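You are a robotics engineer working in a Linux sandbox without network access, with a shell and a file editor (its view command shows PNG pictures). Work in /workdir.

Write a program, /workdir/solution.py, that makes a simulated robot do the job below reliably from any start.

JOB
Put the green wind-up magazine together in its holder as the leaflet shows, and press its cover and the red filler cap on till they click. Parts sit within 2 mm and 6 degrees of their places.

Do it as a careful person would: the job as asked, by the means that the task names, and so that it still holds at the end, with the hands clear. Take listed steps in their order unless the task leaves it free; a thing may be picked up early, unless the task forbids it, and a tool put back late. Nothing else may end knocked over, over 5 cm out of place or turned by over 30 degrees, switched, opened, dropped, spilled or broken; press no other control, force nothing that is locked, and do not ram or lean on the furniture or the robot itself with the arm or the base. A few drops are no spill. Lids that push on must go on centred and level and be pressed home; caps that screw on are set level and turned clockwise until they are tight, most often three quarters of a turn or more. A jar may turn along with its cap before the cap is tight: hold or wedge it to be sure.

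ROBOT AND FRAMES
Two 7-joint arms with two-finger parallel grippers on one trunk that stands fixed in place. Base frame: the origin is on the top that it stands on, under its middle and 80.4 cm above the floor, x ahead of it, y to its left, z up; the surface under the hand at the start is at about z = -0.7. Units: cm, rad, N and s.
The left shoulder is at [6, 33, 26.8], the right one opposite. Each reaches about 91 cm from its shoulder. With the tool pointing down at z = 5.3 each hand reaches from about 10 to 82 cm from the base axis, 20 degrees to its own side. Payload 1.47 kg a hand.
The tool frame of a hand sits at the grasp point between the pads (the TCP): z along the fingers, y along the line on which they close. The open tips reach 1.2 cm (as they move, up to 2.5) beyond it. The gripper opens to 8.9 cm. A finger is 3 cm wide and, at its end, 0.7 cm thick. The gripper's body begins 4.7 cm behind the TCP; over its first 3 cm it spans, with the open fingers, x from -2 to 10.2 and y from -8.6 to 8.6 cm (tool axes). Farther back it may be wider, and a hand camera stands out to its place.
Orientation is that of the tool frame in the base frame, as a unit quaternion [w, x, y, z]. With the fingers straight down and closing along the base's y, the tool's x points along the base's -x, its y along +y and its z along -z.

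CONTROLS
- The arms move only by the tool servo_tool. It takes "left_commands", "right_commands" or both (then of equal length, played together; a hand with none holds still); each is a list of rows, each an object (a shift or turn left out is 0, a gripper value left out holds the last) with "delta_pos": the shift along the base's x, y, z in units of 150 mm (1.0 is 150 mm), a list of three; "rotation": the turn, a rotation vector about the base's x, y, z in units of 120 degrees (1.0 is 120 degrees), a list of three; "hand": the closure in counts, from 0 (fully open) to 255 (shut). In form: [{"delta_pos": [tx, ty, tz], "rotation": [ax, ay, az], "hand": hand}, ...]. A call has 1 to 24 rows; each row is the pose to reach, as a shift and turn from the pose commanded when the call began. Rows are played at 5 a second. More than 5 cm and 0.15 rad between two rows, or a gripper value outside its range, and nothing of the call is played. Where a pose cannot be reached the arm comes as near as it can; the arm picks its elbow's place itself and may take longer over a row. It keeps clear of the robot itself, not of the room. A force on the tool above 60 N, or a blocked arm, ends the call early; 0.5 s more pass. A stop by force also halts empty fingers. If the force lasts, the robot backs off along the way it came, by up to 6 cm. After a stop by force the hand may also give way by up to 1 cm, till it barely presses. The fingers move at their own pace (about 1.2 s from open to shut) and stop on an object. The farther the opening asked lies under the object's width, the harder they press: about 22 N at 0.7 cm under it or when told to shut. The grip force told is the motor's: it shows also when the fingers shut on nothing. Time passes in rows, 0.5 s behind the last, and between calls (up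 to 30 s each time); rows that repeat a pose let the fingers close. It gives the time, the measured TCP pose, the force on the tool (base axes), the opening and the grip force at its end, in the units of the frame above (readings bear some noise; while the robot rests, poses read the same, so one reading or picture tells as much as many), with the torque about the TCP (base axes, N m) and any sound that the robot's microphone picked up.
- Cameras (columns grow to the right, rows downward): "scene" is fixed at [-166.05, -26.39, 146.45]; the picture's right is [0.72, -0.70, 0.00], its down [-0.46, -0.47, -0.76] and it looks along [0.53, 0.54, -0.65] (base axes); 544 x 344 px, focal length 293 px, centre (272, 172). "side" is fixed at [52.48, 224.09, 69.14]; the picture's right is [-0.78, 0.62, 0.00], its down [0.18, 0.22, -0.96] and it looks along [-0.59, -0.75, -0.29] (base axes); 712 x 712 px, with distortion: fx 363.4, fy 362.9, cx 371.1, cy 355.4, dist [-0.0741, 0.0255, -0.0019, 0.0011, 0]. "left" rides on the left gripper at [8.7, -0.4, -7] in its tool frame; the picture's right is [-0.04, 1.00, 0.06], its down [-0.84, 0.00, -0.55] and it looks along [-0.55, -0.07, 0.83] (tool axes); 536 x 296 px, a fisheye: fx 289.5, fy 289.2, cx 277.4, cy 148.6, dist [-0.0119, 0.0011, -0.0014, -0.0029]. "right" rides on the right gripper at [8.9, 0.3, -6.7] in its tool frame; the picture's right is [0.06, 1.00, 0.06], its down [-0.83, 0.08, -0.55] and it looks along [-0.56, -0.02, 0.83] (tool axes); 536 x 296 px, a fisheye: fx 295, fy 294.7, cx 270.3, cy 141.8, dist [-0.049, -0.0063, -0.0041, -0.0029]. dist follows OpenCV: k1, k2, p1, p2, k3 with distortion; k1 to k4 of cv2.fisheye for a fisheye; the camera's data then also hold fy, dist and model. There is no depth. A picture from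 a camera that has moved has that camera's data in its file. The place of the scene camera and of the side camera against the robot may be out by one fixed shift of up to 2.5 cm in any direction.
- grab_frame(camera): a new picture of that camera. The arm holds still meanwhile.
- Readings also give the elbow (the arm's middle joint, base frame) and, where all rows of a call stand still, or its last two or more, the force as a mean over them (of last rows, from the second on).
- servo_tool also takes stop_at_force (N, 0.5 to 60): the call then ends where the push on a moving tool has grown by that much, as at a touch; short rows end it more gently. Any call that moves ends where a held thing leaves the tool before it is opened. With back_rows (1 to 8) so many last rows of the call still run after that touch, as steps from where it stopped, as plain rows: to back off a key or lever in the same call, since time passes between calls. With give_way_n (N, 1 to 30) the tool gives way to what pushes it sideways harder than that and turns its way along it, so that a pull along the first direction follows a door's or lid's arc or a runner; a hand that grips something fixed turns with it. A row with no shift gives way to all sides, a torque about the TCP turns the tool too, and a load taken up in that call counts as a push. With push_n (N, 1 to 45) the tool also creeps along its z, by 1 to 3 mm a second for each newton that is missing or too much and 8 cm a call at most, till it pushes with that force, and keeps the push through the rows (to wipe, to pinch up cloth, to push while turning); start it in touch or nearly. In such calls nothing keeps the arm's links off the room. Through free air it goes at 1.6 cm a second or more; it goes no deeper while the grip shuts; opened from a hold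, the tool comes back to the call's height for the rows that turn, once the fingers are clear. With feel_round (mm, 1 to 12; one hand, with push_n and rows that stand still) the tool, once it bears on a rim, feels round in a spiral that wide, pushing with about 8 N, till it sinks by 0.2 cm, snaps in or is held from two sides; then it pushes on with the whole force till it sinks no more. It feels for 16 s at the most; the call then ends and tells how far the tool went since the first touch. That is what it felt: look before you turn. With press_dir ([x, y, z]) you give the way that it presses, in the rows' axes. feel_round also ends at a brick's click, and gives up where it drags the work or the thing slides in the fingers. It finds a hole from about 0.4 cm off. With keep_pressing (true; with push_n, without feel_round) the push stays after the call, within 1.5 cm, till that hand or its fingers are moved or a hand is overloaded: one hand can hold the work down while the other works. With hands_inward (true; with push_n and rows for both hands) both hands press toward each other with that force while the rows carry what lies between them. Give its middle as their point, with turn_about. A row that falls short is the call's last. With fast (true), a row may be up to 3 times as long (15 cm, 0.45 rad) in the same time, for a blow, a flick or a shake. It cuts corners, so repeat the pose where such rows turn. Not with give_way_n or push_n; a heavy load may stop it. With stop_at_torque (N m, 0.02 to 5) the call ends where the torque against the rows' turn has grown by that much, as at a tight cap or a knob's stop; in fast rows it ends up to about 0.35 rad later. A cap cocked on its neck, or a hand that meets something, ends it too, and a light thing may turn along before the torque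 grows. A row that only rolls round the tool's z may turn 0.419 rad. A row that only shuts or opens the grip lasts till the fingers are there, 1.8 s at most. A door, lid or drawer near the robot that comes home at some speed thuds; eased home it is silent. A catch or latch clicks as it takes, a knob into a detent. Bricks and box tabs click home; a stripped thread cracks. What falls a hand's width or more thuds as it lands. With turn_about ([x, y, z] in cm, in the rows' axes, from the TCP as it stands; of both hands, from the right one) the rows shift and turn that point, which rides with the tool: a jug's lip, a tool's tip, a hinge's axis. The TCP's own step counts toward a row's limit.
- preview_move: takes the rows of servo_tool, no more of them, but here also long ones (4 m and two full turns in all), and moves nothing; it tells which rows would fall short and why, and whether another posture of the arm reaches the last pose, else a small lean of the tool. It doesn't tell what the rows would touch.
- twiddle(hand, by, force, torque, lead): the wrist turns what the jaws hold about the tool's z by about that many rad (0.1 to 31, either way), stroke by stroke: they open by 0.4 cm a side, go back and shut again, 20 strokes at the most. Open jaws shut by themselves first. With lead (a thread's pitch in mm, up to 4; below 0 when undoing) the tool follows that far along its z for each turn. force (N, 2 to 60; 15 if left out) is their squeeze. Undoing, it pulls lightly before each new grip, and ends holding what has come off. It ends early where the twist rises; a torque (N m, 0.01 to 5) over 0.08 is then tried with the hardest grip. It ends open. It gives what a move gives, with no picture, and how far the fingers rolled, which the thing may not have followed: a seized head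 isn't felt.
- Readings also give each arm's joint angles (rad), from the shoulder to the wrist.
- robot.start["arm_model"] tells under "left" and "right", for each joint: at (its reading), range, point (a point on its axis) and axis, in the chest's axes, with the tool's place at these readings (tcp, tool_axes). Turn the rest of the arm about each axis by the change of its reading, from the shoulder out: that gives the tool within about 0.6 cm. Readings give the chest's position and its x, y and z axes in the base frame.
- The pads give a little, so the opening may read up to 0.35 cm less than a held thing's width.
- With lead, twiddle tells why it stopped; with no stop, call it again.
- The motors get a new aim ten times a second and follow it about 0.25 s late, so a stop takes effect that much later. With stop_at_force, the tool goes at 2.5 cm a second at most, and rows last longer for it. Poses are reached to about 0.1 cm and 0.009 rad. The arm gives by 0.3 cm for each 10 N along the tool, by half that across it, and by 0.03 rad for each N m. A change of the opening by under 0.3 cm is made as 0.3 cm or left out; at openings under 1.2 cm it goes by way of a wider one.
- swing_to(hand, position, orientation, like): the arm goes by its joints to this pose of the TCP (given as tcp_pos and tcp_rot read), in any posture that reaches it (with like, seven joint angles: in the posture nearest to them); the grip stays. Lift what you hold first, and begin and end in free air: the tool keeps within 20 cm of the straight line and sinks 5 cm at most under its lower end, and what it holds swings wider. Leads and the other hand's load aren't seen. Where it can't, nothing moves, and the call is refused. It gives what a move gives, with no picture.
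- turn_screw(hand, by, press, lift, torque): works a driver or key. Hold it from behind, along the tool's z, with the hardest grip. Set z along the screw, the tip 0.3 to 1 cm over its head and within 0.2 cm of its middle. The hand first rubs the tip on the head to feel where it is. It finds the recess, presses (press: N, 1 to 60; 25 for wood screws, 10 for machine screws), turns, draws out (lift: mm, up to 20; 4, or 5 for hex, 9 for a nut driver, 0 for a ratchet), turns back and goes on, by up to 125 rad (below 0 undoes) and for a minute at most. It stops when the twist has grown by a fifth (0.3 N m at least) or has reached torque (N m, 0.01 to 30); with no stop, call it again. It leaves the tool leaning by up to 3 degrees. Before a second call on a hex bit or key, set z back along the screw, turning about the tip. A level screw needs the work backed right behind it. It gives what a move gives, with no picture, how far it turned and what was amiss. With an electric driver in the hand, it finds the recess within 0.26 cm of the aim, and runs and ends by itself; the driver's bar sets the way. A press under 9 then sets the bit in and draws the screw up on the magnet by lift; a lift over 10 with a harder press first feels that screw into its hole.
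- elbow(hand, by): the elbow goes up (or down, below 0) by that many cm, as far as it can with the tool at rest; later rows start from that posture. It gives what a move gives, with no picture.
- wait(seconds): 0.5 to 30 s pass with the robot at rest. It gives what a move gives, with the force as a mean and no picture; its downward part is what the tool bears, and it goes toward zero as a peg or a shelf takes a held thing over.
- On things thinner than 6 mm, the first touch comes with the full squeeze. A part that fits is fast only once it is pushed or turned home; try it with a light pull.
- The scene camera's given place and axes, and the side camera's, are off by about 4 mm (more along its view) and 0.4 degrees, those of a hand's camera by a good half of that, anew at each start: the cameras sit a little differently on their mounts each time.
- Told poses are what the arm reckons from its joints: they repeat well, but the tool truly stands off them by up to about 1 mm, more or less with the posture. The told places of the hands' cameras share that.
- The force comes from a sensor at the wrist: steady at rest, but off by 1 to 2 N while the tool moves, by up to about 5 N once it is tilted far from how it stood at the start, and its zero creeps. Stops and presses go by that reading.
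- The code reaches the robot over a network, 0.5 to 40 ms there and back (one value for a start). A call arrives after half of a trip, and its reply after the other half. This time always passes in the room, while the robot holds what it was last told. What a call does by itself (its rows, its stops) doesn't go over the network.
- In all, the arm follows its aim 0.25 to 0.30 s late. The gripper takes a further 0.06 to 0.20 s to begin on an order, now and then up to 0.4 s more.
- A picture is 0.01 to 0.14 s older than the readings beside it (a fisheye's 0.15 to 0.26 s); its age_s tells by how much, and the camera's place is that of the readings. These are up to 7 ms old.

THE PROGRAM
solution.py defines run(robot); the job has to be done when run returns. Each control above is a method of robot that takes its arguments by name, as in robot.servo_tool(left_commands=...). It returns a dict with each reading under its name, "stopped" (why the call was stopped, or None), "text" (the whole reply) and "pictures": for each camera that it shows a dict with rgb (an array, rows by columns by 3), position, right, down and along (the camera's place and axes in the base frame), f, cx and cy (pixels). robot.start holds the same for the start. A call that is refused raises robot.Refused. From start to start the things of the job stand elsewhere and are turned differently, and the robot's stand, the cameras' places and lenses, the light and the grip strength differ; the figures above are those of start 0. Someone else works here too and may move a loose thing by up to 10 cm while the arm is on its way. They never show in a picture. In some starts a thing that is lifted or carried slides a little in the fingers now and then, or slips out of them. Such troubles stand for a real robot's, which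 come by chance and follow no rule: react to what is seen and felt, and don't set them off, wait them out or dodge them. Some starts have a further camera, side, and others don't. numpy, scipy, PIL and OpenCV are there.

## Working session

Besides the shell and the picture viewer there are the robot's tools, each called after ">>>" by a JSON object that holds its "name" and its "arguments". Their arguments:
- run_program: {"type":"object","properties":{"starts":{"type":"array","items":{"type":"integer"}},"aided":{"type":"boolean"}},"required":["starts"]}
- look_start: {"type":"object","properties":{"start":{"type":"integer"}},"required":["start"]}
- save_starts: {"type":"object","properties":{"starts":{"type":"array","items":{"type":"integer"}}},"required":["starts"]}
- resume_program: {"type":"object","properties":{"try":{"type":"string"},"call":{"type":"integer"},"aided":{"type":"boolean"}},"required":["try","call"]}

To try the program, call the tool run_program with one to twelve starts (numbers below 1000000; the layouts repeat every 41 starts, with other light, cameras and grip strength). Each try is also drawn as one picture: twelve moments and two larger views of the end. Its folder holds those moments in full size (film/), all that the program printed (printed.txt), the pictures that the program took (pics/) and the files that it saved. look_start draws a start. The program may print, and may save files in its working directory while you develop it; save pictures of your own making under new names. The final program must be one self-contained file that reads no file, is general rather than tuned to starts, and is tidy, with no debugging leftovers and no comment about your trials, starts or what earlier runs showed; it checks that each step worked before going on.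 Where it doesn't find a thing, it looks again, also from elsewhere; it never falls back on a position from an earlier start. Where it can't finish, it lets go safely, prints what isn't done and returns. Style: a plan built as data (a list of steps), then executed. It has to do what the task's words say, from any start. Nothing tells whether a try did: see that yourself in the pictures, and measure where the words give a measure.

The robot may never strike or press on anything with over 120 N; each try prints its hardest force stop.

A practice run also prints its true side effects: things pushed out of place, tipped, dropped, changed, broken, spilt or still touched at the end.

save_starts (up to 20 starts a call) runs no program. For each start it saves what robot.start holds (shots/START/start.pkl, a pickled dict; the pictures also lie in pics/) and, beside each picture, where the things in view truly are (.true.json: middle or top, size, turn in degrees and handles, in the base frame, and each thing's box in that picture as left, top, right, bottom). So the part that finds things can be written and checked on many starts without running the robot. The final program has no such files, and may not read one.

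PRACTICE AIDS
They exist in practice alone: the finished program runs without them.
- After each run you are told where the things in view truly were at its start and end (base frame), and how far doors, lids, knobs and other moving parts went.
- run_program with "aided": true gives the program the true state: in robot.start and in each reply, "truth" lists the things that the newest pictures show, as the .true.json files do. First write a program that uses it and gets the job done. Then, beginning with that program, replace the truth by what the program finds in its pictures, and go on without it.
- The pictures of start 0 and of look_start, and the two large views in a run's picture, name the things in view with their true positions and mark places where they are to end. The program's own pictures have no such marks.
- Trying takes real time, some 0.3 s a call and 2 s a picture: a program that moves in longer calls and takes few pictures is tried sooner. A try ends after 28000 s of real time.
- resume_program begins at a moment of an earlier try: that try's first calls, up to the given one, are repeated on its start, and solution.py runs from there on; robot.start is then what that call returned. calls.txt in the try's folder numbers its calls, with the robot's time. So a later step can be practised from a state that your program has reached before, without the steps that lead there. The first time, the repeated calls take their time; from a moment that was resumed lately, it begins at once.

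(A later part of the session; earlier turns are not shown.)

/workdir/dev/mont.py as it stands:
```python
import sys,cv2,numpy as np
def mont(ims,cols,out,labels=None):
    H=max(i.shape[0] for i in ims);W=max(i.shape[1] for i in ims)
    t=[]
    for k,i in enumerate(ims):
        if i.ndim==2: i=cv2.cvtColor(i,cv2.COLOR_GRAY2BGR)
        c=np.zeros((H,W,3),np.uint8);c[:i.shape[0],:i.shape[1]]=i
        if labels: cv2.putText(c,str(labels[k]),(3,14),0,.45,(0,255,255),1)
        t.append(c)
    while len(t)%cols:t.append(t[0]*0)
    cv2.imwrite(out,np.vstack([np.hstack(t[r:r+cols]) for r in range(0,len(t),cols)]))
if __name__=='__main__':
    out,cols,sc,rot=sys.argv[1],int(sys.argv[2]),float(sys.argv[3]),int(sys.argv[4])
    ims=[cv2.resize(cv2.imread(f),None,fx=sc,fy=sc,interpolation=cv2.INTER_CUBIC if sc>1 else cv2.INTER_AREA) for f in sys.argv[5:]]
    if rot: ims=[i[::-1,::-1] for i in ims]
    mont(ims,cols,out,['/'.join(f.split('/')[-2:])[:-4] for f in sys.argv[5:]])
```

>>> {"name": "run_program", "arguments": {"starts": [30], "aided": true}}

```text
start 30: the program ran to its end; ended at 79 s after 101 calls; force stops 0; side effects: none; picture: runs/006_start30/film.png
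truly, at the start (base frame, cm): winding wheel middle [24.0, 27.2, 0.7], turned 114.0 degrees; spring drum middle [35.4, 3.0, 0.7], turned 82.0 degrees; idler gear middle [8.6, 5.8, 0.7], turned 149.0 degrees; feed gear middle [27.0, 6.8, 0.7], turned 172.0 degrees; orange feed tube middle [5.1, 18.4, 0.7], turned -19.0 degrees; ballast weight middle [27.6, 38.4, 0.7], turned 160.0 degrees; green magazine cover middle [12.3, -18.9, 0.5], turned -154.0 degrees; red filler cap middle [34.3, -7.6, 0.5], turned -175.0 degrees; magazine leaflet middle [56.4, -2.5, 12.5], turned -93.0 degrees; green magazine shell middle [19.4, 5.0, 1.8], turned -88.0 degrees
truly, at the end (base frame, cm): winding wheel middle [24.0, 27.2, 0.7], turned 114.0 degrees; spring drum middle [35.4, 3.0, 0.7], turned 82.0 degrees; idler gear middle [8.6, 5.8, 0.7], turned 149.0 degrees; feed gear middle [27.0, 6.8, 0.7], turned 172.0 degrees; orange feed tube middle [5.1, 18.4, 0.7], turned -19.0 degrees; ballast weight middle [27.6, 38.4, 0.7], turned 160.0 degrees; green magazine cover middle [12.3, -18.9, 0.5], turned -154.0 degrees; red filler cap middle [34.3, -7.6, 0.5], turned -175.0 degrees; brass thumb nut middle [20.9, -43.8, 5.4], turned -88.0 degrees; magazine leaflet middle [56.4, -2.5, 12.5], turned -93.0 degrees; green magazine shell middle [19.4, 5.0, 1.8], turned -88.0 degrees; grey loader cover middle [21.6, -50.2, 4.1], turned -88.0 degrees; black crank middle [21.6, -51.4, 6.1], turned -88.0 degrees; blue loader body middle [21.6, -50.8, 3.6], turned -88.0 degrees; loader leaflet middle [59.0, -48.7, 12.5], turned -88.0 degrees
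1.518, 2.025, -3.058] [-0.1, 0.2, 0.1]
short right [20.342  3.445 10.914] [19.13  3.67  9.27] {'stopped': None, 't': 74.6, 'right hand out of reach, approached as far as the arm can': 'row 1 (row 1: joint 1, 7 at its end (1 is at the shoulder); short by 0.1 cm and 0.14 rad)', "right joints allow a turn about the tool's z of": [6.109, 0.0], 'head pan, tilt': [0.087, 1.147]}
sh22 [-1.212  0.225 -1.644] [-0.02   0.178 -2.547] [3.061, -1.754, -1.281, 2.328, -1.518, 2.025, -3.058] [-0.2, 0.2, -0.1]
short right [20.054 -4.063  5.766] [19.13  3.67  9.27] {'stopped': None, 't': 75.5, 'right hand out of reach, approached as far as the arm can': 'row 1 (row 1: joint 1, 7 at its end (1 is at the shoulder); short by 0.5 cm and 0.14 rad)', "right joints allow a turn about the tool's z of": [6.109, 0.0], 'head pan, tilt': [0.087, 1.147]}
sh23 [-0.924  7.733  3.504] [-0.113  0.496 -2.509] [3.061, -1.754, -1.281, 2.328, -1.518, 2.025, -3.058] [-0.2, 0.2, -0.1]
short right [20.083 -1.665  7.225] [19.13  3.67  9.27] {'stopped': None, 't': 76.3, 'right hand out of reach, approached as far as the arm can': 'row 1 (row 1: joint 1, 7 at its end (1 is at the shoulder); short by 0.3 cm and 0.14 rad)', "right joints allow a turn about the tool's z of": [6.109, 0.0], 'head pan, tilt': [0.087, 1.147]}
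sh24 [-0.953  5.335  2.045] [ 0.073 -0.142 -2.551] [3.061, -1.754, -1.281, 2.328, -1.518, 2.025, -3.058] [-0.2, 0.0, -0.2]
short right [28. -8. 20.] [19.13  3.67  9.27] {'stopped': None, 't': 77.1, 'right hand out of reach, approached as far as the arm can': 'row 1 (row 1: joint 1, 7 at its end (1 is at the shoulder); short by 1.0 cm and 0.14 rad)', "right joints allow a turn about the tool's z of": [6.109, 0.0], 'head pan, tilt': [0.087, 1.147]}
t: 78.8
left_tcp_pos: [42.25, 48.18, 26.01]
left_tcp_rot: [0.001, -0.001, 1.0, 0.0]
left_contact_force: [-0.5, 0.1, 0.0]
left_wrist_torque: [-0.01, -0.08, -0.01]
left_opening: 8.88
left_grip_force: 0.1
left_joint angles: [-1.018, -0.332, 0.553, 2.231, 0.185, 1.201, 2.587]
left_elbow: [5.58, 27.0, 56.0]
right_tcp_pos: [33.03, -20.05, 19.99]
right_tcp_rot: [0.002, -0.477, 0.879, 0.0]
right_contact_force: [-0.1, 0.0, -0.2]
right_wrist_torque: [-0.01, 0.0, 0.0]
right_opening: 8.88
right_grip_force: 0.1
right_joint angles: [2.161, -1.782, -0.909, 2.496, -1.145, 2.126, -2.571]
right_elbow: [25.79, -55.09, 23.79]
chest position: [0.01, -0.03, 26.79]
chest axes: [[1.0, -0.0002, 0.0], [0.0002, 1.0, 0.0], [0.0, 0.0, 1.0]]
head pan, tilt: [0.087, 1.147]
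```

```bash
cd /workdir/runs/006_start30; sed -e 's/"right joints allow a turn about the tool.s z of": \[[^]]*\]//' -e "s/'head pan, tilt': \[[^]]*\]//" printed.txt | grep -v "^short" | head -50 | cut -c1-620; python3 ../../dev/mont.py ../../dev/a.png 2 1.3 0 side1.png side2.png; cat pics/000_scene.json; cat pics/000_side.json
```

```text
PREV right [30, 0, 5] 0.13 {'stopped': None, 'every row is in reach': '', 'pictures': {}}
PREV right [6, 25, 2] 0.3 {'stopped': None, 'right hand would fall short': 'row 1 (row 1: the arm would meet the other arm; short by 14.6 cm and 0.541 rad; no clear posture reaches the last pose from here)', 'pictures': {}}
PREV right [6, 0, 2] 0.3 {'stopped': None, 'right hand would fall short': "row 1 (row 1: the arm would meet the robot's body; short by 7.2 cm and 0.0 rad; no clear posture reaches the last pose from here)", 'pictures': {}}
PREV right [6, -22, 2] 0.28 {'stopped': None, 'right hand would fall short': 'row 1 (row 1: joint 2, 4 at its end (1 is at the shoulder); short by 8.3 cm and 0.0 rad; no clear posture reaches the last pose from here)', 'pictures': {}}
PREV right [35, -5, 2] 0.08 {'stopped': None, 'every row is in reach': '', 'pictures': {}}
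PREV left [10.5, 41.5, 2] 0.24 {'stopped': None, 'left hand would fall short': 'row 1 (row 1: joint 2, 4 at its end (1 is at the shoulder); short by 9.5 cm and 0.349 rad; no clear posture reaches the last pose from here; it does with the tool turned by [-0.524, -0.035, 0.0] rad about the base axes)', 'pictures': {}}
STOP stopped in row 11 (right hand): the force on the tool changed by as much as was asked; the commanded pose now lies on the row's line, as far along as the tool got
0 8.88 0.0 [28.01, -7.99, 1.8] [0.0, -0.3, 0.9] {'stopped': "stopped in row 11 (right hand): the force on the tool changed by as much as was asked; the commanded pose now lies on the row's line, as far along as the tool got", 't': 11.4, , , 'stopped in row 11 (right hand)': "the force on the tool changed by as much as was asked; the commanded pose now lies on the row's line, as far along as the tool got"}
    [28.01, -7.99, 1.81] [-0.1, 0.2, 0.6] {'stopped': None, 't': 12.4, }
    [0.01 0.02 0.02] [0.001 0.001 0.001]
STOP stopped in row 12 (right hand): the force on the tool changed by as much as was asked; the commanded pose now lies on the row's line, as far along as the tool got
60 6.8 0.1 [28.04, -8.01, 1.62] [0.5, 0.3, 0.8] {'stopped': "stopped in row 12 (right hand): the force on the tool changed by as much as was asked; the commanded pose now lies on the row's line, as far along as the tool got", 't': 18.8, , , 'stopped in row 12 (right hand)': "the force on the tool changed by as much as was asked; the commanded pose now lies on the row's line, as far along as the tool got"}
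    [28.02, -8.02, 1.62] [0.6, 0.4, 0.8] {'stopped': None, 't': 19.8, }
    [-0.06 -0.08 -0.05] [0. 0. 0.]
STOP stopped in row 10 (right hand): the force on the tool changed by as much as was asked; the commanded pose now lies on the row's line, as far along as the tool got
120 4.67 0.0 [28.04, -7.96, 2.02] [0.4, -0.2, 0.8] {'stopped': "stopped in row 10 (right hand): the force on the tool changed by as much as was asked; the commanded pose now lies on the row's line, as far along as the tool got", 't': 25.7, , , 'stopped in row 10 (right hand)': "the force on the tool changed by as much as was asked; the commanded pose now lies on the row's line, as far along as the tool got"}
    [28.04, -7.96, 2.03] [0.1, 0.1, 0.5] {'stopped': None, 't': 26.7, }
    [-0.06  0.02 -0.04] [ 0.    -0.    -0.001]
STOP stopped in row 9 (right hand): the force on the tool changed by as much as was asked; the commanded pose now lies on the row's line, as far along as the tool got
180 2.59 0.1 [28.07, -7.99, 2.2] [0.1, -0.2, 0.3] {'stopped': "stopped in row 9 (right hand): the force on the tool changed by as much as was asked; the commanded pose now lies on the row's line, as far along as the tool got", 't': 32.5, , , 'stopped in row 9 (right hand)': "the force on the tool changed by as much as was asked; the commanded pose now lies on the row's line, as far along as the tool got"}
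    [28.06, -7.99, 2.2] [0.1, 0.3, 0.4] {'stopped': None, 't': 33.5, }
    [-0.02 -0.02 -0.05] [ 0.     0.    -0.001]
STOP stopped in row 9 (right hand): the force on the tool changed by as much as was asked; the commanded pose now lies on the row's line, as far along as the tool got
220 1.2 0.1 [28.01, -8.02, 2.2] [0.0, 0.4, 0.1] {'stopped': "stopped in row 9 (right hand): the force on the tool changed by as much as was asked; the commanded pose now lies on the row's line, as far along as the tool got", 't': 39.2, , , 'stopped in row 9 (right hand)': "the force on the tool changed by as much as was asked; the commanded pose now lies on the row's line, as far along as the tool got"}
    [28.01, -8.04, 2.2] [0.4, 0.3, 0.3] {'stopped': None, 't': 40.3, }
    [-0.02 -0.02 -0.01] [0. 0. 0.]
STOP stopped in row 9 (right hand): the force on the tool changed by as much as was asked; the commanded pose now lies on the row's line, as far along as the tool got
255 0.0 22.2 [28.04, -7.94, 2.14] [-0.3, -0.1, 0.6] {'stopped': "stopped in row 9 (right hand): the force on the tool changed by as much as was asked; the commanded pose now lies on the row's line, as far along as the tool got", 't': 46.1, , , 'stopped in row 9 (right hand)': "the force on the tool changed by as much as was asked; the commanded pose now lies on the row's line, as far along as the tool got"}
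    [28.04, -7.95, 2.14] [0.0, 0.4, 0.4] {'stopped': None, 't': 47.1, }
    [-0.03  0.03 -0.02] [0. 0. 0.]
{'name': 'green magazine cover', 'centre': [12.3, -18.9, 0.5], 'size': [16.7, 5.7, 1.7], 'yaw': -154.0, 'tilt': 0, 'foot_top_z': [-0.3, 1.4]}
sh00 [ 0.872 -1.495  1.465] [ 0.006  0.006 -0.001] [3.061, -1.138, -1.573, 2.192, -1.21, 1.316, -2.677] [0.1, 0.3, 0.1]
sh01 [ 0.972 -3.912  2.944] [ 0.505  0.017 -0.002] [3.06, -1.136, -1.573, 2.192, -1.21, 1.316, -2.677] [0.2, 0.0, 0.3]
sh02 [ 1.206  3.455 -2.144] [ 0.246  0.01  -0.01 ] [3.06, -1.084, -1.59, 2.194, -1.169, 1.283, -2.684] [-0.1, 0.1, -0.1]
sh03 [1.022 5.858 3.004] [ 0.494  0.015 -0.01 ] [3.058, -1.054, -1.6, 2.199, -1.148, 1.257, -2.695] [0.1, 0.0, 0.2]
sh04 [ 0.012 -0.025 -0.045] [-0.003 -0.006 -0.001] [2.765, -1.047, -1.506, 2.496, -1.192, 1.203, -2.677] [-0.2, 0.0, 0.1]
sh05 [ 3.017 -6.91   3.745] [ 0.    -0.004 -0.329] [3.026, -1.953, -1.164, 2.347, -1.585, 2.122, -3.063] [-0.1, 0.3, -0.3]
sh06 [ 3.955 -7.339  4.434] [ 0.332  0.257 -0.286] [3.063, -1.735, -1.267, 2.285, -1.501, 1.99, -3.058] [-0.1, 0.3, 0.1]
sh07 [ 2.258 -0.454 -0.694] [ 0.14  0.1  -0.29] [3.06, -1.738, -1.265, 2.286, -1.503, 1.99, -3.058] [-0.1, 0.2, 0.0]
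sh08 [3.285 2.241 3.944] [ 0.301  0.219 -0.255] [3.06, -1.604, -1.325, 2.295, -1.447, 1.909, -3.058] [-0.5, 0.1, 0.0]
sh09 [1.427 3.05  2.035] [-0.075 -0.094 -0.254] [3.06, -1.756, -1.281, 2.33, -1.52, 2.025, -3.06] [-0.1, 0.1, -0.1]
sh10 [ 1.387 -5.639  2.045] [-0.038 -0.119 -0.993] [3.061, -1.754, -1.281, 2.33, -1.518, 2.025, -3.058] [-0.1, 0.2, -0.2]
sh11 [ 3.785 -5.633  3.504] [ 0.211  0.339 -0.976] [3.061, -1.754, -1.281, 2.328, -1.518, 2.025, -3.058] [0.1, 0.3, 0.0]
sh12 [ 1.275 -0.371 -1.644] [ 0.087  0.11  -0.99 ] [3.061, -1.754, -1.281, 2.328, -1.518, 2.025, -3.058] [-0.3, 0.2, 0.2]
sh13 [3.785 4.367 3.504] [ 0.211  0.339 -0.976] [3.061, -1.754, -1.281, 2.328, -1.518, 2.025, -3.058] [-0.3, 0.2, 0.0]
sh14 [1.387 4.371 2.045] [-0.038 -0.119 -0.993] [3.061, -1.754, -1.281, 2.328, -1.518, 2.025, -3.058] [0.0, 0.0, -0.1]
sh15 [ 0.448 -4.68   2.045] [ 0.01  -0.136 -1.752] [3.061, -1.754, -1.281, 2.328, -1.518, 2.025, -3.058] [-0.1, 0.2, 0.1]
sh16 [ 2.189 -3.031  3.504] [ 0.077  0.429 -1.725] [3.061, -1.754, -1.281, 2.328, -1.518, 2.025, -3.058] [-0.2, 0.3, 0.2]
sh17 [ 0.189  0.429 -1.644] [ 0.044  0.147 -1.749] [3.061, -1.754, -1.281, 2.328, -1.518, 2.025, -3.058] [-0.3, 0.0, 0.1]
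sh18 [2.189 6.969 3.504] [ 0.077  0.429 -1.725] [3.061, -1.754, -1.281, 2.328, -1.518, 2.025, -3.058] [-0.2, 0.1, 0.1]
{"position": [-8.97, 0.61, 76.13], "right": [0.0878, -0.9961, 0.0], "down": [-0.9081, -0.08, -0.4111], "along": [0.4095, 0.0361, -0.9116], "f": 275.9, "cx": 272.0, "cy": 172.0, "age_s": 0.044}{"position": [59.16, -66.21, 69.99], "right": [0.8827, 0.4699, 0.0], "down": [0.2844, -0.5342, -0.7961], "along": [-0.3741, 0.7028, -0.6051], "f": 877.5, "cx": 353.8, "cy": 365.4, "fy": 876.2, "dist": [-0.0256, 0.0155, 0.0021, 0.001, 0], "model": "radial", "age_s": 0.041}
```

View /workdir/dev/a.png

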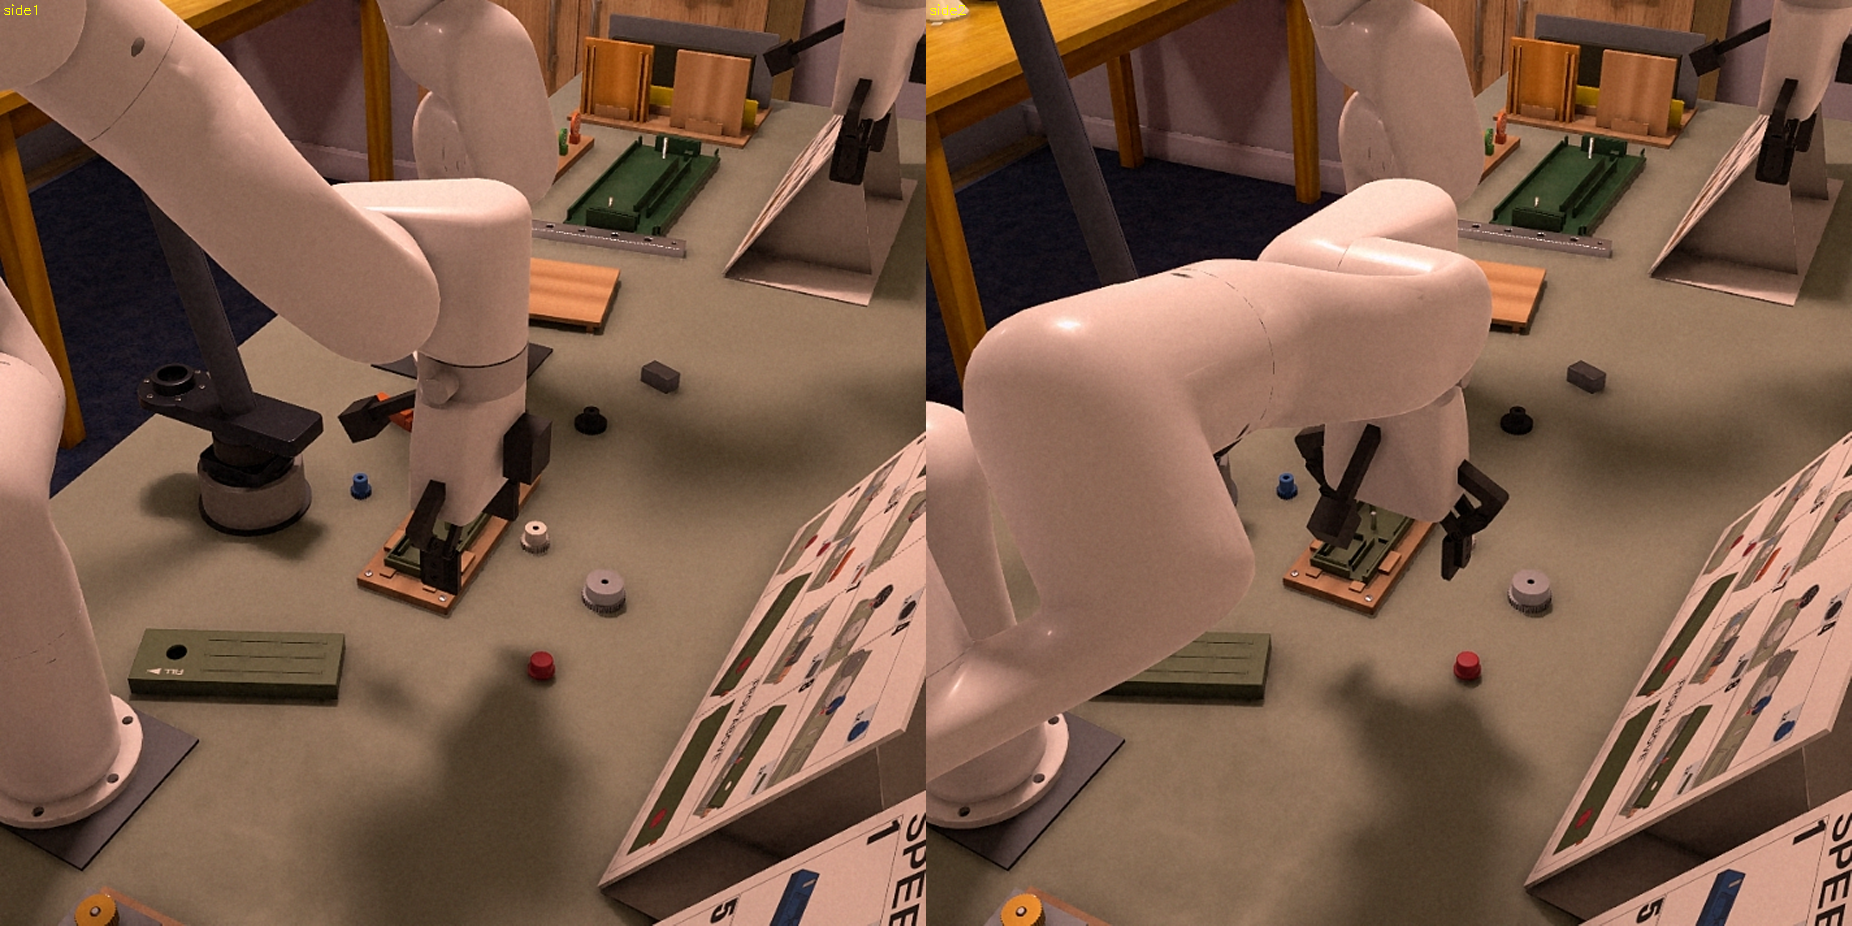

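```bash
cd /workdir
cat > dev/base1.py <<'E'
import numpy as np, cv2, pickle, time
from scipy.spatial.transform import Rotation as Rot
np.set_printoptions(precision=3,suppress=True,linewidth=200)
def q2R(q): return Rot.from_quat([q[1],q[2],q[3],q[0]]).as_matrix()
def R2q(R):
    q=Rot.from_matrix(R).as_quat(); return [float(q[3]),float(q[0]),float(q[1]),float(q[2])]
def Rz(a): return Rot.from_rotvec([0,0,a]).as_matrix()
def Ry(a): return Rot.from_rotvec([0,a,0]).as_matrix()
def tool(heading,pitch=0): return Rz(heading)@Ry(-pitch)@np.diag([1.,-1,-1])
def wrap(a): return (a+np.pi)%(2*np.pi)-np.pi
def tip(w): return np.sqrt(5.5**2-(w/2-.89)**2)-3.0
def extra(o):
    return {k:v for k,v in o.items() if k not in('text','pictures','truth','t') and v is not None and not k.startswith(('left_','right_','chest','head','stopped in')) and 'joints allow' not in k}
class Arm:
    def __init__(s,b,h):
        s.b=b;s.h=h;st=b.r.start;s.m=st['arm_model'][h];s.S=np.array(s.m['point'][0])+st['chest position']
        p,R=s.pose();c=st['pictures'][h];s.cp=R.T@(c['position']-p);s.ca=R.T@c['along'];s.cmd=(p,R)
    def get(s,k): return s.b.last[s.h+'_'+k]
    def pose(s): return np.array(s.get('tcp_pos'),float),q2R(s.get('tcp_rot'))
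    def az(s,p,R): d=p-24.7*R[:,2]-s.S; return np.arctan2(d[1],d[0])
    def polar(s,p,R):
        d=p-24.7*R[:,2]-s.S;az=np.arctan2(d[1],d[0]);hd=np.arctan2(R[0,1],-R[1,1])
        return np.array([np.hypot(*d[:2]),az,p[2],wrap(hd-az),np.arcsin(R[2,0])])
    def unpolar(s,v):
        R=tool(v[1]+v[3],v[4]);p=s.S+[v[0]*np.cos(v[1]),v[0]*np.sin(v[1]),0]+24.7*R[:,2];p[2]=v[2];return p,R
    def arc(s,a,c):
        a,c=s.polar(*a),s.polar(*c);n=1
        while True:
            P=[s.unpolar(a+(c-a)*k/n) for k in range(n+1)]
            m=max(max(np.linalg.norm(P[k+1][0]-P[k][0])/4.5,Rot.from_matrix(P[k+1][1]@P[k][1].T).magnitude()/.135) for k in range(n))
            if m<=1:return P[1:]
            n=int(np.ceil(n*m))
    def line(s,a,c,step=4.):
        rv=Rot.from_matrix(c[1]@a[1].T).as_rotvec();n=max(1,int(np.ceil(max(np.linalg.norm(c[0]-a[0])/step,np.linalg.norm(rv)/.135))))
        return [(a[0]+(c[0]-a[0])*k/n,Rot.from_rotvec(rv*k/n).as_matrix()@a[1]) for k in range(1,n+1)]
    def rows(s,P,w=None):
        p0,R0=s.cmd
        return {s.h+'_commands':[dict(delta_pos=list((p-p0)/15),rotation=list(Rot.from_matrix(R@R0.T).as_rotvec()/np.radians(120)),**({} if w is None else {'hand':float(np.clip(255*(1-w/8.88),0,255))})) for p,R in P]}
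    def ok(s,P):
        k=int(np.ceil(len(P)/24));o=s.b.r.preview_move(**s.rows(P[::-1][::k][::-1]));s.why=extra(o)
        return 'every row is in reach' in o
    def play(s,P,w=None,**kw):
        for i in range(0,len(P),24):
            o=s.b.r.servo_tool(**s.rows(P[i:i+24],w),**kw);s.b.note(o);s.cmd=P[i:i+24][-1]
            if o['stopped'] or 'out of reach' in o['text'] or 'push_n' in kw:
                s.cmd=s.pose()
                if not kw: print('!!',extra(o))
                break
        return o
    def go(s,p,R,w=None,hold=2,z=None,check=False):
        p=np.array(p,float);a=s.cmd;P=[]
        if z is not None:
            u=(np.r_[a[0][:2],max(z,a[0][2])],a[1]);v=(np.r_[p[:2],max(z,p[2])],R)
            P=s.line(a,u)+s.arc(u,v)+s.line(v,(p,R))
        else: P=s.arc(a,(p,R))
        if check and not s.ok(P): return None
        return s.play(P+[(p,R)]*hold,w)
    def lin(s,p,R=None,w=None,hold=2,step=4.,**kw):
        c=(np.array(p,float),s.cmd[1] if R is None else R)
        return s.play(s.line(s.cmd,c,step)+[c]*hold,w,**kw)
    def swing(s,p,R):
        p=np.array(p,float);v=s.polar(p,R)
        like=[v[1]*s.m['axis'][0][2],-.3,0,2.,0,1.3,v[3]*np.sign(s.m['axis'][6][2])]
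        o=s.b.r.swing_to(hand=s.h,position=list(p),orientation=R2q(R),like=[float(x) for x in like]);s.b.note(o);s.cmd=(p,R);return o
    def eye(s,tgt,d,R): return np.array(tgt)-R@s.ca*d-R@s.cp,R
    def park(s,**k):
        sg=np.sign(s.S[1]);return s.go(*s.unpolar([36,sg*2.0,40,0,0]),z=36,hold=0,**k)
    def unwind(s):
        s.lin(np.r_[s.cmd[0][:2],37],hold=0);v=s.polar(*s.cmd);sg=np.sign(s.S[1])
        q7=s.get('joint angles')[6]*np.sign(s.m['axis'][6][2])
        print('unwind',s.h,v,q7)
        s.swing(*s.unpolar([34,sg*.6,42,0,0]));print(s.get('joint angles'),s.b.last['t'])
class Bot:
    def __init__(s,robot):
        s.r=robot; s.last=robot.start;s.T={}; s.note(robot.start);s.shots=[]
        s.L,s.R=Arm(s,'left'),Arm(s,'right')
    def note(s,o):
        if 'left_tcp_pos' in o: s.last=o
        for x in o.get('truth') or []: s.T[x['name']]=x
    def shot(s,h,name):
        o=s.r.grab_frame(camera=h); s.note(o)
        d=dict(name=name,pic=o['pictures'][h],read={k:v for k,v in s.last.items() if k not in('pictures','truth','text')},T=dict(s.T),hand=h)
        pickle.dump(d,open(f'{name}.pkl','wb'))
        return d
E
cat dev/base1.py > solution.py; cat >> solution.py <<'E'
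def run(robot):
    b=Bot(robot)
    for a in(b.L,b.R): a.unwind()
    b.L.park();a=b.R
    sh=np.array(b.T['green magazine shell']['centre']);k=0
    for hd in(-1.2,-.6,0,.8,1.57,2.4,3.14,3.6):
        z=14
        for dy,pit in((5,0),(5,.5),(0,.25),(-5,.5),(-5,0)):
            p,R=a.eye(sh+[0,dy,0],14.5 if dy else 19,tool(hd,pit));p[2]=max(p[2],5.5)
            o=a.go(p,R,z=z,check=True);z=None
            if o is None: print(k,a.why)
            else:
                q,Q=a.pose();print(k,q-p,Rot.from_matrix(Q@R.T).as_rotvec(),a.get('joint angles'),a.get('elbow')[2]);b.shot('right',f'sh{k:02d}')
            k+=1
    a.lin(a.cmd[0]+[0,0,10])
    for n in('green magazine cover','spring drum','red filler cap','orange feed tube','ballast weight','feed gear','idler gear','winding wheel'):
        c=np.array(b.T[n]['centre']);az=a.az(c,tool(0));z=19
        for j,(hd,pit) in enumerate(((-2.2,0),(-1.1,.4),(0,-.2),(1.1,.2),(2.2,0))):
            p,R=a.eye(c,19 if 'cover' in n else 13.5,tool(az+hd,pit));p[2]=max(p[2],5.)
            o=a.go(p,R,z=z,check=True)
            if o is None: print(n,j,a.why)
            else: b.shot('right',n.split()[-2 if 'gear' in n else -1]+str(j));z=8
    print('.'*1800)
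E
```

```text
(no output)
```

>>> {"name": "run_program", "arguments": {"starts": [39], "aided": true}}

```text
start 39: the program ran to its end; ended at 198 s after 215 calls; force stops 0; side effects: none; picture: runs/007_start39/film.png
truly, at the start (base frame, cm): winding wheel middle [30.8, -0.4, 0.2], turned -142.0 degrees; spring drum middle [31.6, 22.8, 0.2], turned 47.0 degrees; idler gear middle [23.6, 23.3, 0.2], turned 15.0 degrees; feed gear middle [36.3, 14.0, 0.2], turned -108.0 degrees; orange feed tube middle [30.0, -10.5, 0.2], turned -99.0 degrees; ballast weight middle [38.1, 31.9, 0.2], turned 50.0 degrees; green magazine cover middle [40.4, -0.6, 0.0], turned 82.0 degrees; red filler cap middle [16.0, 4.3, 0.0], turned 96.0 degrees; magazine leaflet middle [59.8, 8.7, 13.8], turned -90.0 degrees; green magazine shell middle [23.4, 8.6, 1.2], turned -90.0 degrees; brass thumb nut middle [23.1, -40.4, 4.6], turned -90.0 degrees
truly, at the end (base frame, cm): winding wheel middle [30.8, -0.4, 0.2], turned -142.0 degrees; spring drum middle [31.6, 22.8, 0.2], turned 47.0 degrees; idler gear middle [23.6, 23.3, 0.2], turned 15.0 degrees; feed gear middle [36.3, 14.0, 0.2], turned -108.0 degrees; orange feed tube middle [22.5, -11.2, 0.2], turned -101.0 degrees; ballast weight middle [38.1, 31.9, 0.2], turned 50.0 degrees; green magazine cover middle [40.4, -0.6, 0.0], turned 82.0 degrees; red filler cap middle [16.0, 4.3, 0.0], turned 96.0 degrees; green magazine shell middle [23.4, 8.6, 1.2], turned -90.0 degrees; magazine leaflet middle [59.8, 8.7, 13.8], turned -90.0 degrees; black clamp nut middle [-10.8, 64.6, 0.4], turned -65.0 degrees; black clamp nut middle [-8.1, 74.3, 0.4], turned -55.0 degrees; brass thumb nut middle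 [23.1, -40.4, 4.6], turned -90.0 degrees; yellow target middle [0.9, 82.8, 3.0], turned -88.0 degrees; red target middle [-0.4, 87.1, 3.4], turned -90.0 degrees
05] rad about the base axes)'}
idler gear 2 {'right hand would fall short': 'row 19, 20, 22 (row 19: the arm would meet the other arm; short by 1.3 cm and 0.105 rad; another posture of the arm reaches the last pose)'}
winding wheel 0 {'right hand would fall short': 'row 4, 5, 6, 7, 8, 9, 10, 11, 12, 13, 14, 15, 16, 17, 18, 19, 20, 21, 22 (row 4: the arm would meet the other arm; short by 1.7 cm and 0.314 rad; another posture of the arm reaches the last pose)'}
winding wheel 1 {'right hand would fall short': 'row 3, 4, 5, 6, 7, 8, 9, 10, 11, 12, 13, 14, 15, 16, 17, 18 (row 3: the arm would meet the other arm; short by 0.7 cm and 0.087 rad; another posture of the arm reaches the last pose)'}
...................................................................................................................................................................................................................................................................................................................................................................................................................................................................................................................................................................................................................................................................................................................................................................................................................................................................................................................................................................................................................................................................................................................................................................................................................................................................................................................................................................................................................................................................................................................................................................................................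.....................................................................................................................................................................................................................................................................
```

```bash
cd /workdir/runs/007_start39; cut -c1-210 printed.txt | awk 'NR<5 || NR%2==1' | head -36; ls *.pkl | tr '\n' ' '
```

```text
unwind left [41.018 -0.165 37.    -2.979  0.   ] -2.519
[-0.579, -0.412, -0.014, 1.888, -0.007, 1.669, 0.01] 5.0
unwind right [39.436  0.629 37.     2.513  0.   ] 2.459
[-0.574, -0.412, -0.023, 1.887, -0.005, 1.665, 0.009] 9.5
0 [-0.006 -0.011 -0.04 ] [-0.002  0.001  0.002] [0.452, 0.515, 0.833, 2.073, -0.543, 0.784, 2.817] 50.6
2 [-0.002  0.006  0.034] [-0.001 -0.002  0.001] [0.464, 0.396, 0.874, 2.056, -0.504, 1.1, 2.824] 52.5
4 [ 0.014  0.029 -0.   ] [ 0.003  0.001 -0.003] [0.129, 0.202, 1.014, 2.452, -0.302, 0.6, 2.587] 54.99
6 {'right hand would fall short': 'row 3, 4 (row 3: the arm would meet the other arm; short by 0.6 cm and 0.105 rad; no clear posture reaches the last pose from here; it does with the tool turned by [0.192, -0.
8 [0.019 0.008 0.03 ] [ 0.001 -0.004 -0.001] [0.614, 0.387, 0.845, 2.25, -0.846, 1.093, 2.641] 52.61
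10 [ 0.008  0.008 -0.01 ] [ 0.    -0.004 -0.002] [0.311, 0.524, 0.963, 2.14, -0.625, 0.785, 1.677] 50.71
12 [ 0.032 -0.003  0.034] [ 0.004 -0.001 -0.001] [0.367, 0.108, 0.906, 2.386, -0.531, 0.679, 1.684] 55.59
14 [-0.022 -0.022 -0.   ] [-0.004  0.     0.   ] [0.223, 0.096, 0.918, 2.519, -0.143, 0.572, 1.258] 55.71
16 [-0.02  -0.013  0.03 ] [-0.001 -0.001  0.003] [0.714, 0.213, 0.459, 2.457, -1.529, 0.255, 1.805] 54.4
18 [0.    0.047 0.03 ] [ 0.004 -0.    -0.002] [-0.401, -0.412, 1.454, 2.876, -0.93, -0.309, 1.319] 53.9
20 [0.003 0.038 0.01 ] [-0.003  0.    -0.002] [0.604, 0.37, 0.599, 2.159, -0.323, 0.698, -0.148] 52.49
22 [-0.016 -0.027 -0.026] [ 0.001  0.002 -0.003] [-0.293, 0.063, 1.41, 2.524, 0.133, 0.387, -0.574] 56.0
24 [-0.017 -0.002 -0.   ] [0.    0.003 0.001] [-0.747, -0.225, 1.873, 2.503, 0.384, 0.606, -0.757] 54.99
26 [ 0.013  0.049 -0.01 ] [-0.002  0.001  0.005] [-0.201, 0.867, 1.183, 2.22, -0.536, 0.585, -1.127] 44.2
28 [-0.017 -0.051 -0.02 ] [ 0.001 -0.002  0.002] [-0.613, 0.805, 1.337, 2.499, -0.541, 0.574, -1.255] 46.31
30 [ 0.001 -0.006  0.02 ] [-0.002  0.002 -0.   ] [0.201, 0.712, 1.091, 2.025, -0.812, 0.925, -1.405] 47.39
32 [-0.014 -0.035 -0.016] [ 0.002 -0.001  0.001] [-0.127, 0.749, 1.323, 2.101, -0.586, 1.023, -1.627] 47.4
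34 [-0.019 -0.056 -0.05 ] [0.002 0.004 0.002] [-0.237, 0.536, 1.326, 2.386, -0.778, 0.778, -1.478] 51.31
36 [ 0.02   0.026 -0.04 ] [ 0.001 -0.002 -0.   ] [0.337, 1.098, 1.08, 1.468, -0.559, 1.442, -2.143] 37.9
38 [ 0.02  -0.004 -0.01 ] [-0.001  0.002  0.004] [-0.014, 0.963, 1.183, 1.887, -0.571, 1.326, -2.162] 41.89
green magazine cover 0 {'right hand would fall short': 'row 13, 14, 15, 16, 17, 18, 19, 20, 21 (row 13: joint 7 at its end (1 is at the shoulder); short by 0.2 cm and 1.693 rad; another posture of the arm reach
spring drum 0 {'right hand would fall short': 'row 14, 15, 16, 17, 18, 19 (row 14: joint 7 at its end (1 is at the shoulder); short by 0.4 cm and 1.222 rad; another posture of the arm reaches the last pose)'}
red filler cap 0 {'right hand would fall short': 'row 14, 15, 16, 17, 18, 20 (row 14: joint 7 at its end (1 is at the shoulder); short by 0.3 cm and 1.169 rad; another posture of the arm reaches the last pose)'
orange feed tube 0 {'right hand would fall short': 'row 15, 16, 17, 18, 19, 20 (row 15: joint 2, 7 at its end (1 is at the shoulder); short by 0.4 cm and 1.274 rad; another posture of the arm reaches the last p
ballast weight 0 {'right hand would fall short': 'row 14, 15, 16, 17, 18, 19 (row 14: joint 7 at its end (1 is at the shoulder); short by 0.7 cm and 1.396 rad; no clear posture reaches the last pose from here; 
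ballast weight 4 {'right hand would fall short': 'row 7, 8, 9, 10, 11 (row 7: the arm is stretched; short by 0.4 cm and 0.105 rad; no clear posture reaches the last pose from here; it does with the tool turned 
idler gear 0 {'right hand would fall short': 'row 15, 16, 17, 18, 19, 20 (row 15: the arm would meet the other arm; short by 0.8 cm and 3.979 rad; another posture of the arm reaches the last pose)'}
idler gear 2 {'right hand would fall short': 'row 19, 20, 22 (row 19: the arm would meet the other arm; short by 1.3 cm and 0.105 rad; another posture of the arm reaches the last pose)'}
winding wheel 1 {'right hand would fall short': 'row 3, 4, 5, 6, 7, 8, 9, 10, 11, 12, 13, 14, 15, 16, 17, 18 (row 3: the arm would meet the other arm; short by 0.7 cm and 0.087 rad; another posture of the arm r
cap2.pkl cap3.pkl cap4.pkl cover2.pkl cover3.pkl cover4.pkl drum2.pkl drum3.pkl drum4.pkl feed1.pkl feed2.pkl feed3.pkl feed4.pkl idler3.pkl idler4.pkl sh00.pkl sh02.pkl sh03.pkl sh04.pkl sh05.pkl sh07.pkl sh08.pkl sh09.pkl sh10.pkl sh11.pkl sh12.pkl sh13.pkl sh14.pkl sh15.pkl sh16.pkl sh17.pkl sh18.pkl sh19.pkl sh20.pkl sh21.pkl sh22.pkl sh23.pkl sh24.pkl sh25.pkl sh26.pkl sh27.pkl sh28.pkl sh29.pkl sh30.pkl sh31.pkl sh32.pkl sh33.pkl sh34.pkl sh35.pkl sh36.pkl sh37.pkl sh38.pkl sh39.pkl tube2.pkl tube3.pkl tube4.pkl weight1.pkl weight3.pkl wheel2.pkl wheel3.pkl wheel4.pkl 
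```

```bash
cd /workdir
cat > dev/cam0.py <<'E'
import sys;sys.path.insert(0,'/workdir/dev')
from mont import *
from base1 import *
import glob
def load(f): return pickle.load(open(f,'rb'))
def proj(pic,X,corr=None):
    R=np.array([pic['right'],pic['down'],pic['along']]);c=(np.asarray(X,float)-pic['position'])@R.T
    if corr is not None: c=(c-corr[:3])@Rot.from_rotvec(corr[3:]).as_matrix()
    r=np.hypot(c[...,0],c[...,1])+1e-9;t=np.arctan2(r,c[...,2]);k=pic['dist'];t2=t*t
    d=t*(1+t2*(k[0]+t2*(k[1]+t2*(k[2]+t2*k[3]))))/r
    return np.stack([pic['cx']+pic['f']*c[...,0]*d,pic['cy']+pic['fy']*c[...,1]*d],-1)
def bright(rgb,g=.6): 
    return (255*np.clip(rgb/np.percentile(rgb,99),0,1)**g).astype(np.uint8)[...,::-1].copy()
E
cat > dev/t1.py <<'E'
from cam0 import *
ims=[];L=['sh28','sh29','sh31','sh09']
for n in L:
    d=load(f'runs/007_start39/{n}.pkl');ims.append(cv2.resize(bright(d['pic']['rgb'])[::-1,::-1][20:260,60:470],None,fx=2.35,fy=2.35,interpolation=cv2.INTER_CUBIC))
mont(ims,2,'dev/a.png',L)
print(d['T']['green magazine shell'],d['T']['green magazine cover'])
E
python3 dev/t1.py
```

```text
{'name': 'green magazine shell', 'centre': [23.4, 8.6, 1.2], 'size': [17.9, 6.1, 2.0], 'yaw': -90.0, 'tilt': 0, 'foot_top_z': [0.2, 2.2]} {'name': 'green magazine cover', 'centre': [40.4, -0.6, 0.0], 'size': [17.9, 6.1, 1.6], 'yaw': 82.0, 'tilt': 0, 'foot_top_z': [-0.8, 0.8]}
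```

View /workdir/dev/a.png

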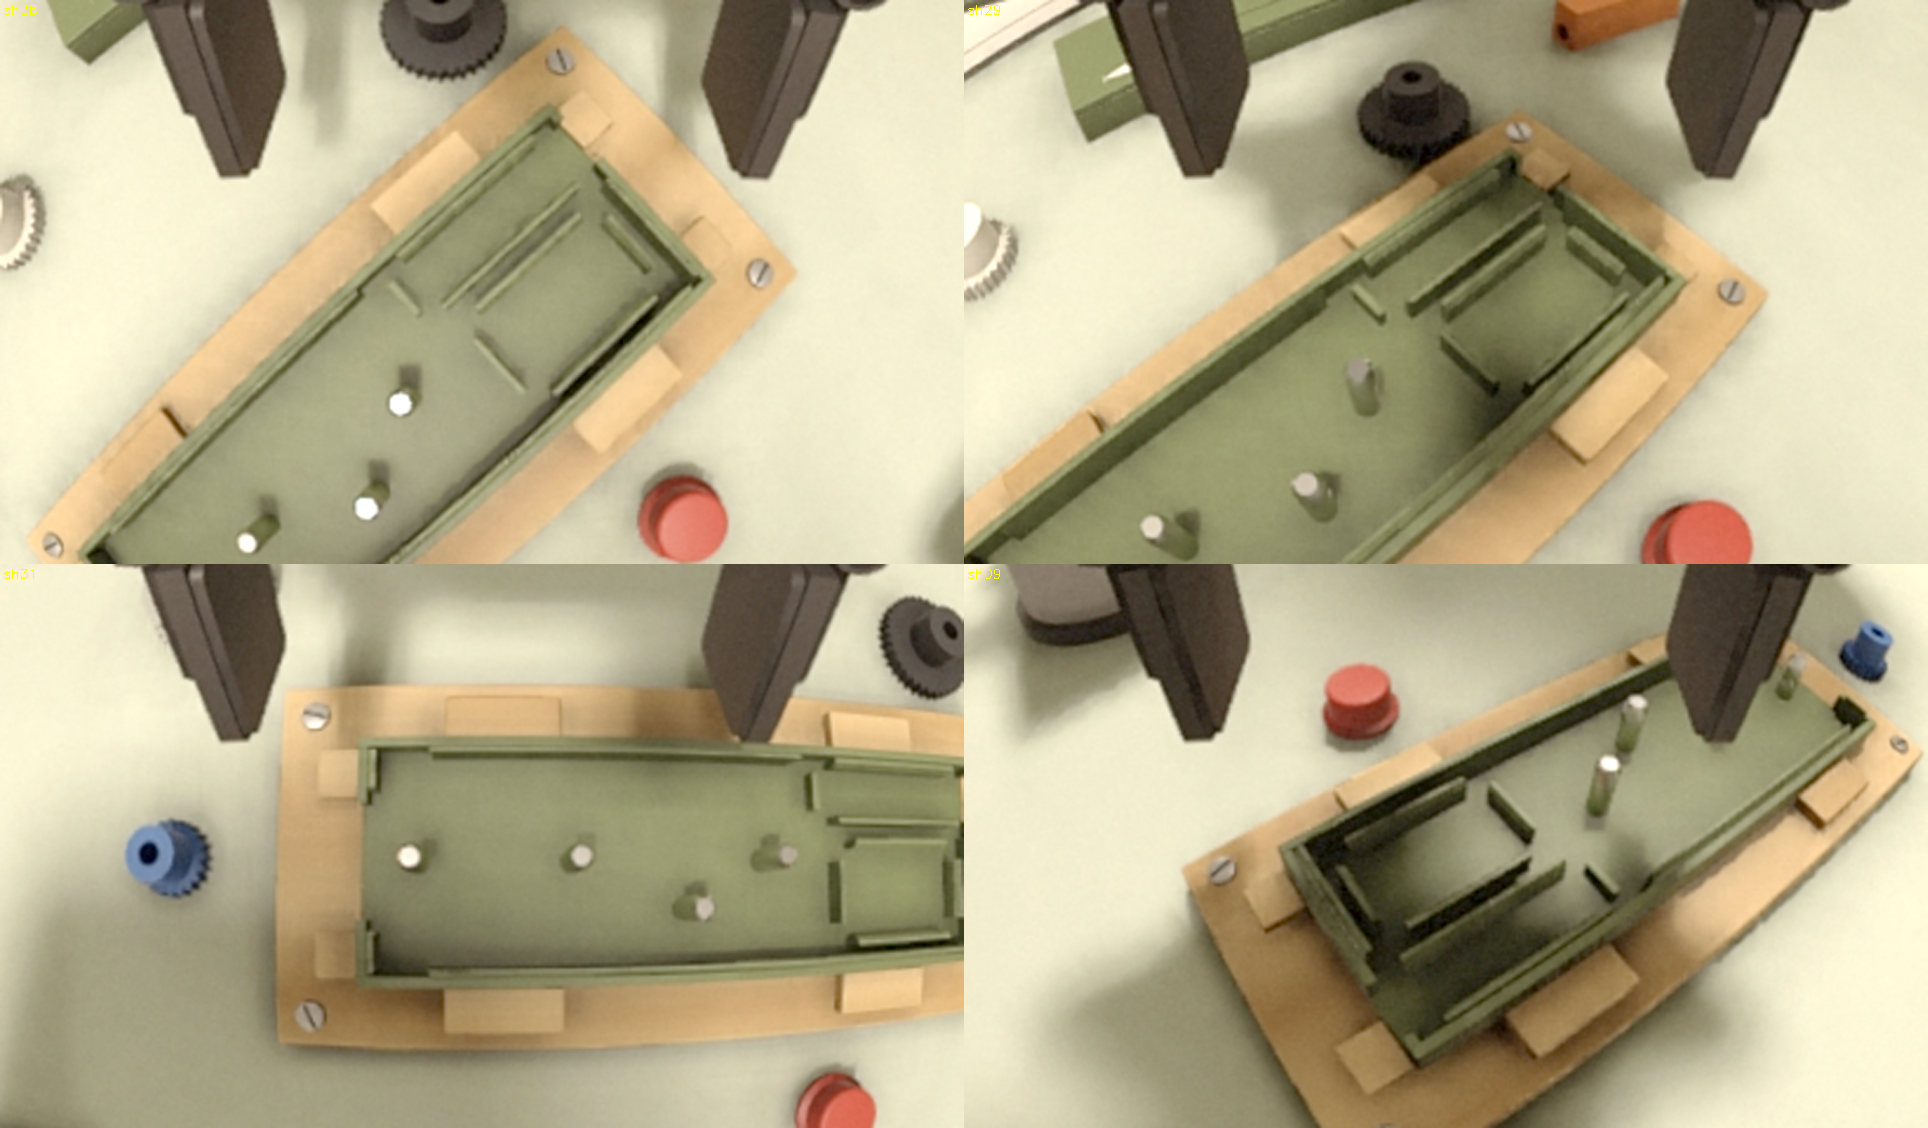

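```bash
cd /workdir && cat > dev/t2.py <<'E'
from cam0 import *
from scipy.optimize import least_squares
D=[load(f) for f in sorted(glob.glob('runs/007_start39/sh*.pkl'))]
C=np.array([23.4,8.6,0.2]);Q=Rz(np.radians(-90))
def ortho(d,z,xs,ys,corr=None):
    X,Y=np.meshgrid(xs,ys);P=np.stack([X,Y,X*0+z],-1)@Q.T+C
    uv=proj(d['pic'],P,corr).astype(np.float32)
    im=d['pic']['rgb'].astype(np.float32);im[FM]=np.nan
    return cv2.remap(im,uv[...,0],uv[...,1],cv2.INTER_CUBIC,borderValue=(np.nan,)*3)
A=np.array([d['pic']['rgb'].mean(2) for d in D]);FM=cv2.dilate((np.percentile(A,85,axis=0)<50).astype(np.uint8),np.ones((7,7)))>0
if __name__=='__main__':
    xs=np.arange(-12,12,.0125*2);ys=np.arange(5.5,-5.5,-.025)
    ims=[]
    for z in(0,2.0):
        m=np.nanmedian([ortho(d,z,xs,ys) for d in D],0);im=bright(np.nan_to_num(m))
        for x in range(-11,12):cv2.putText(im,str(x),(int((x+12)*40)-4,10),0,.35,(255,0,0));im[12:20,int((x+12)*40)]=0
        for y in range(-5,6):cv2.putText(im,str(y),(0,int((5.5-y)*40)+4),0,.35,(255,0,0));im[int((5.5-y)*40),16:24]=0
        ims.append(im)
    mont(ims,2,'dev/a.png')
E
python3 dev/t2.py 2>&1 | tail -3
```

```text
(no output)
```

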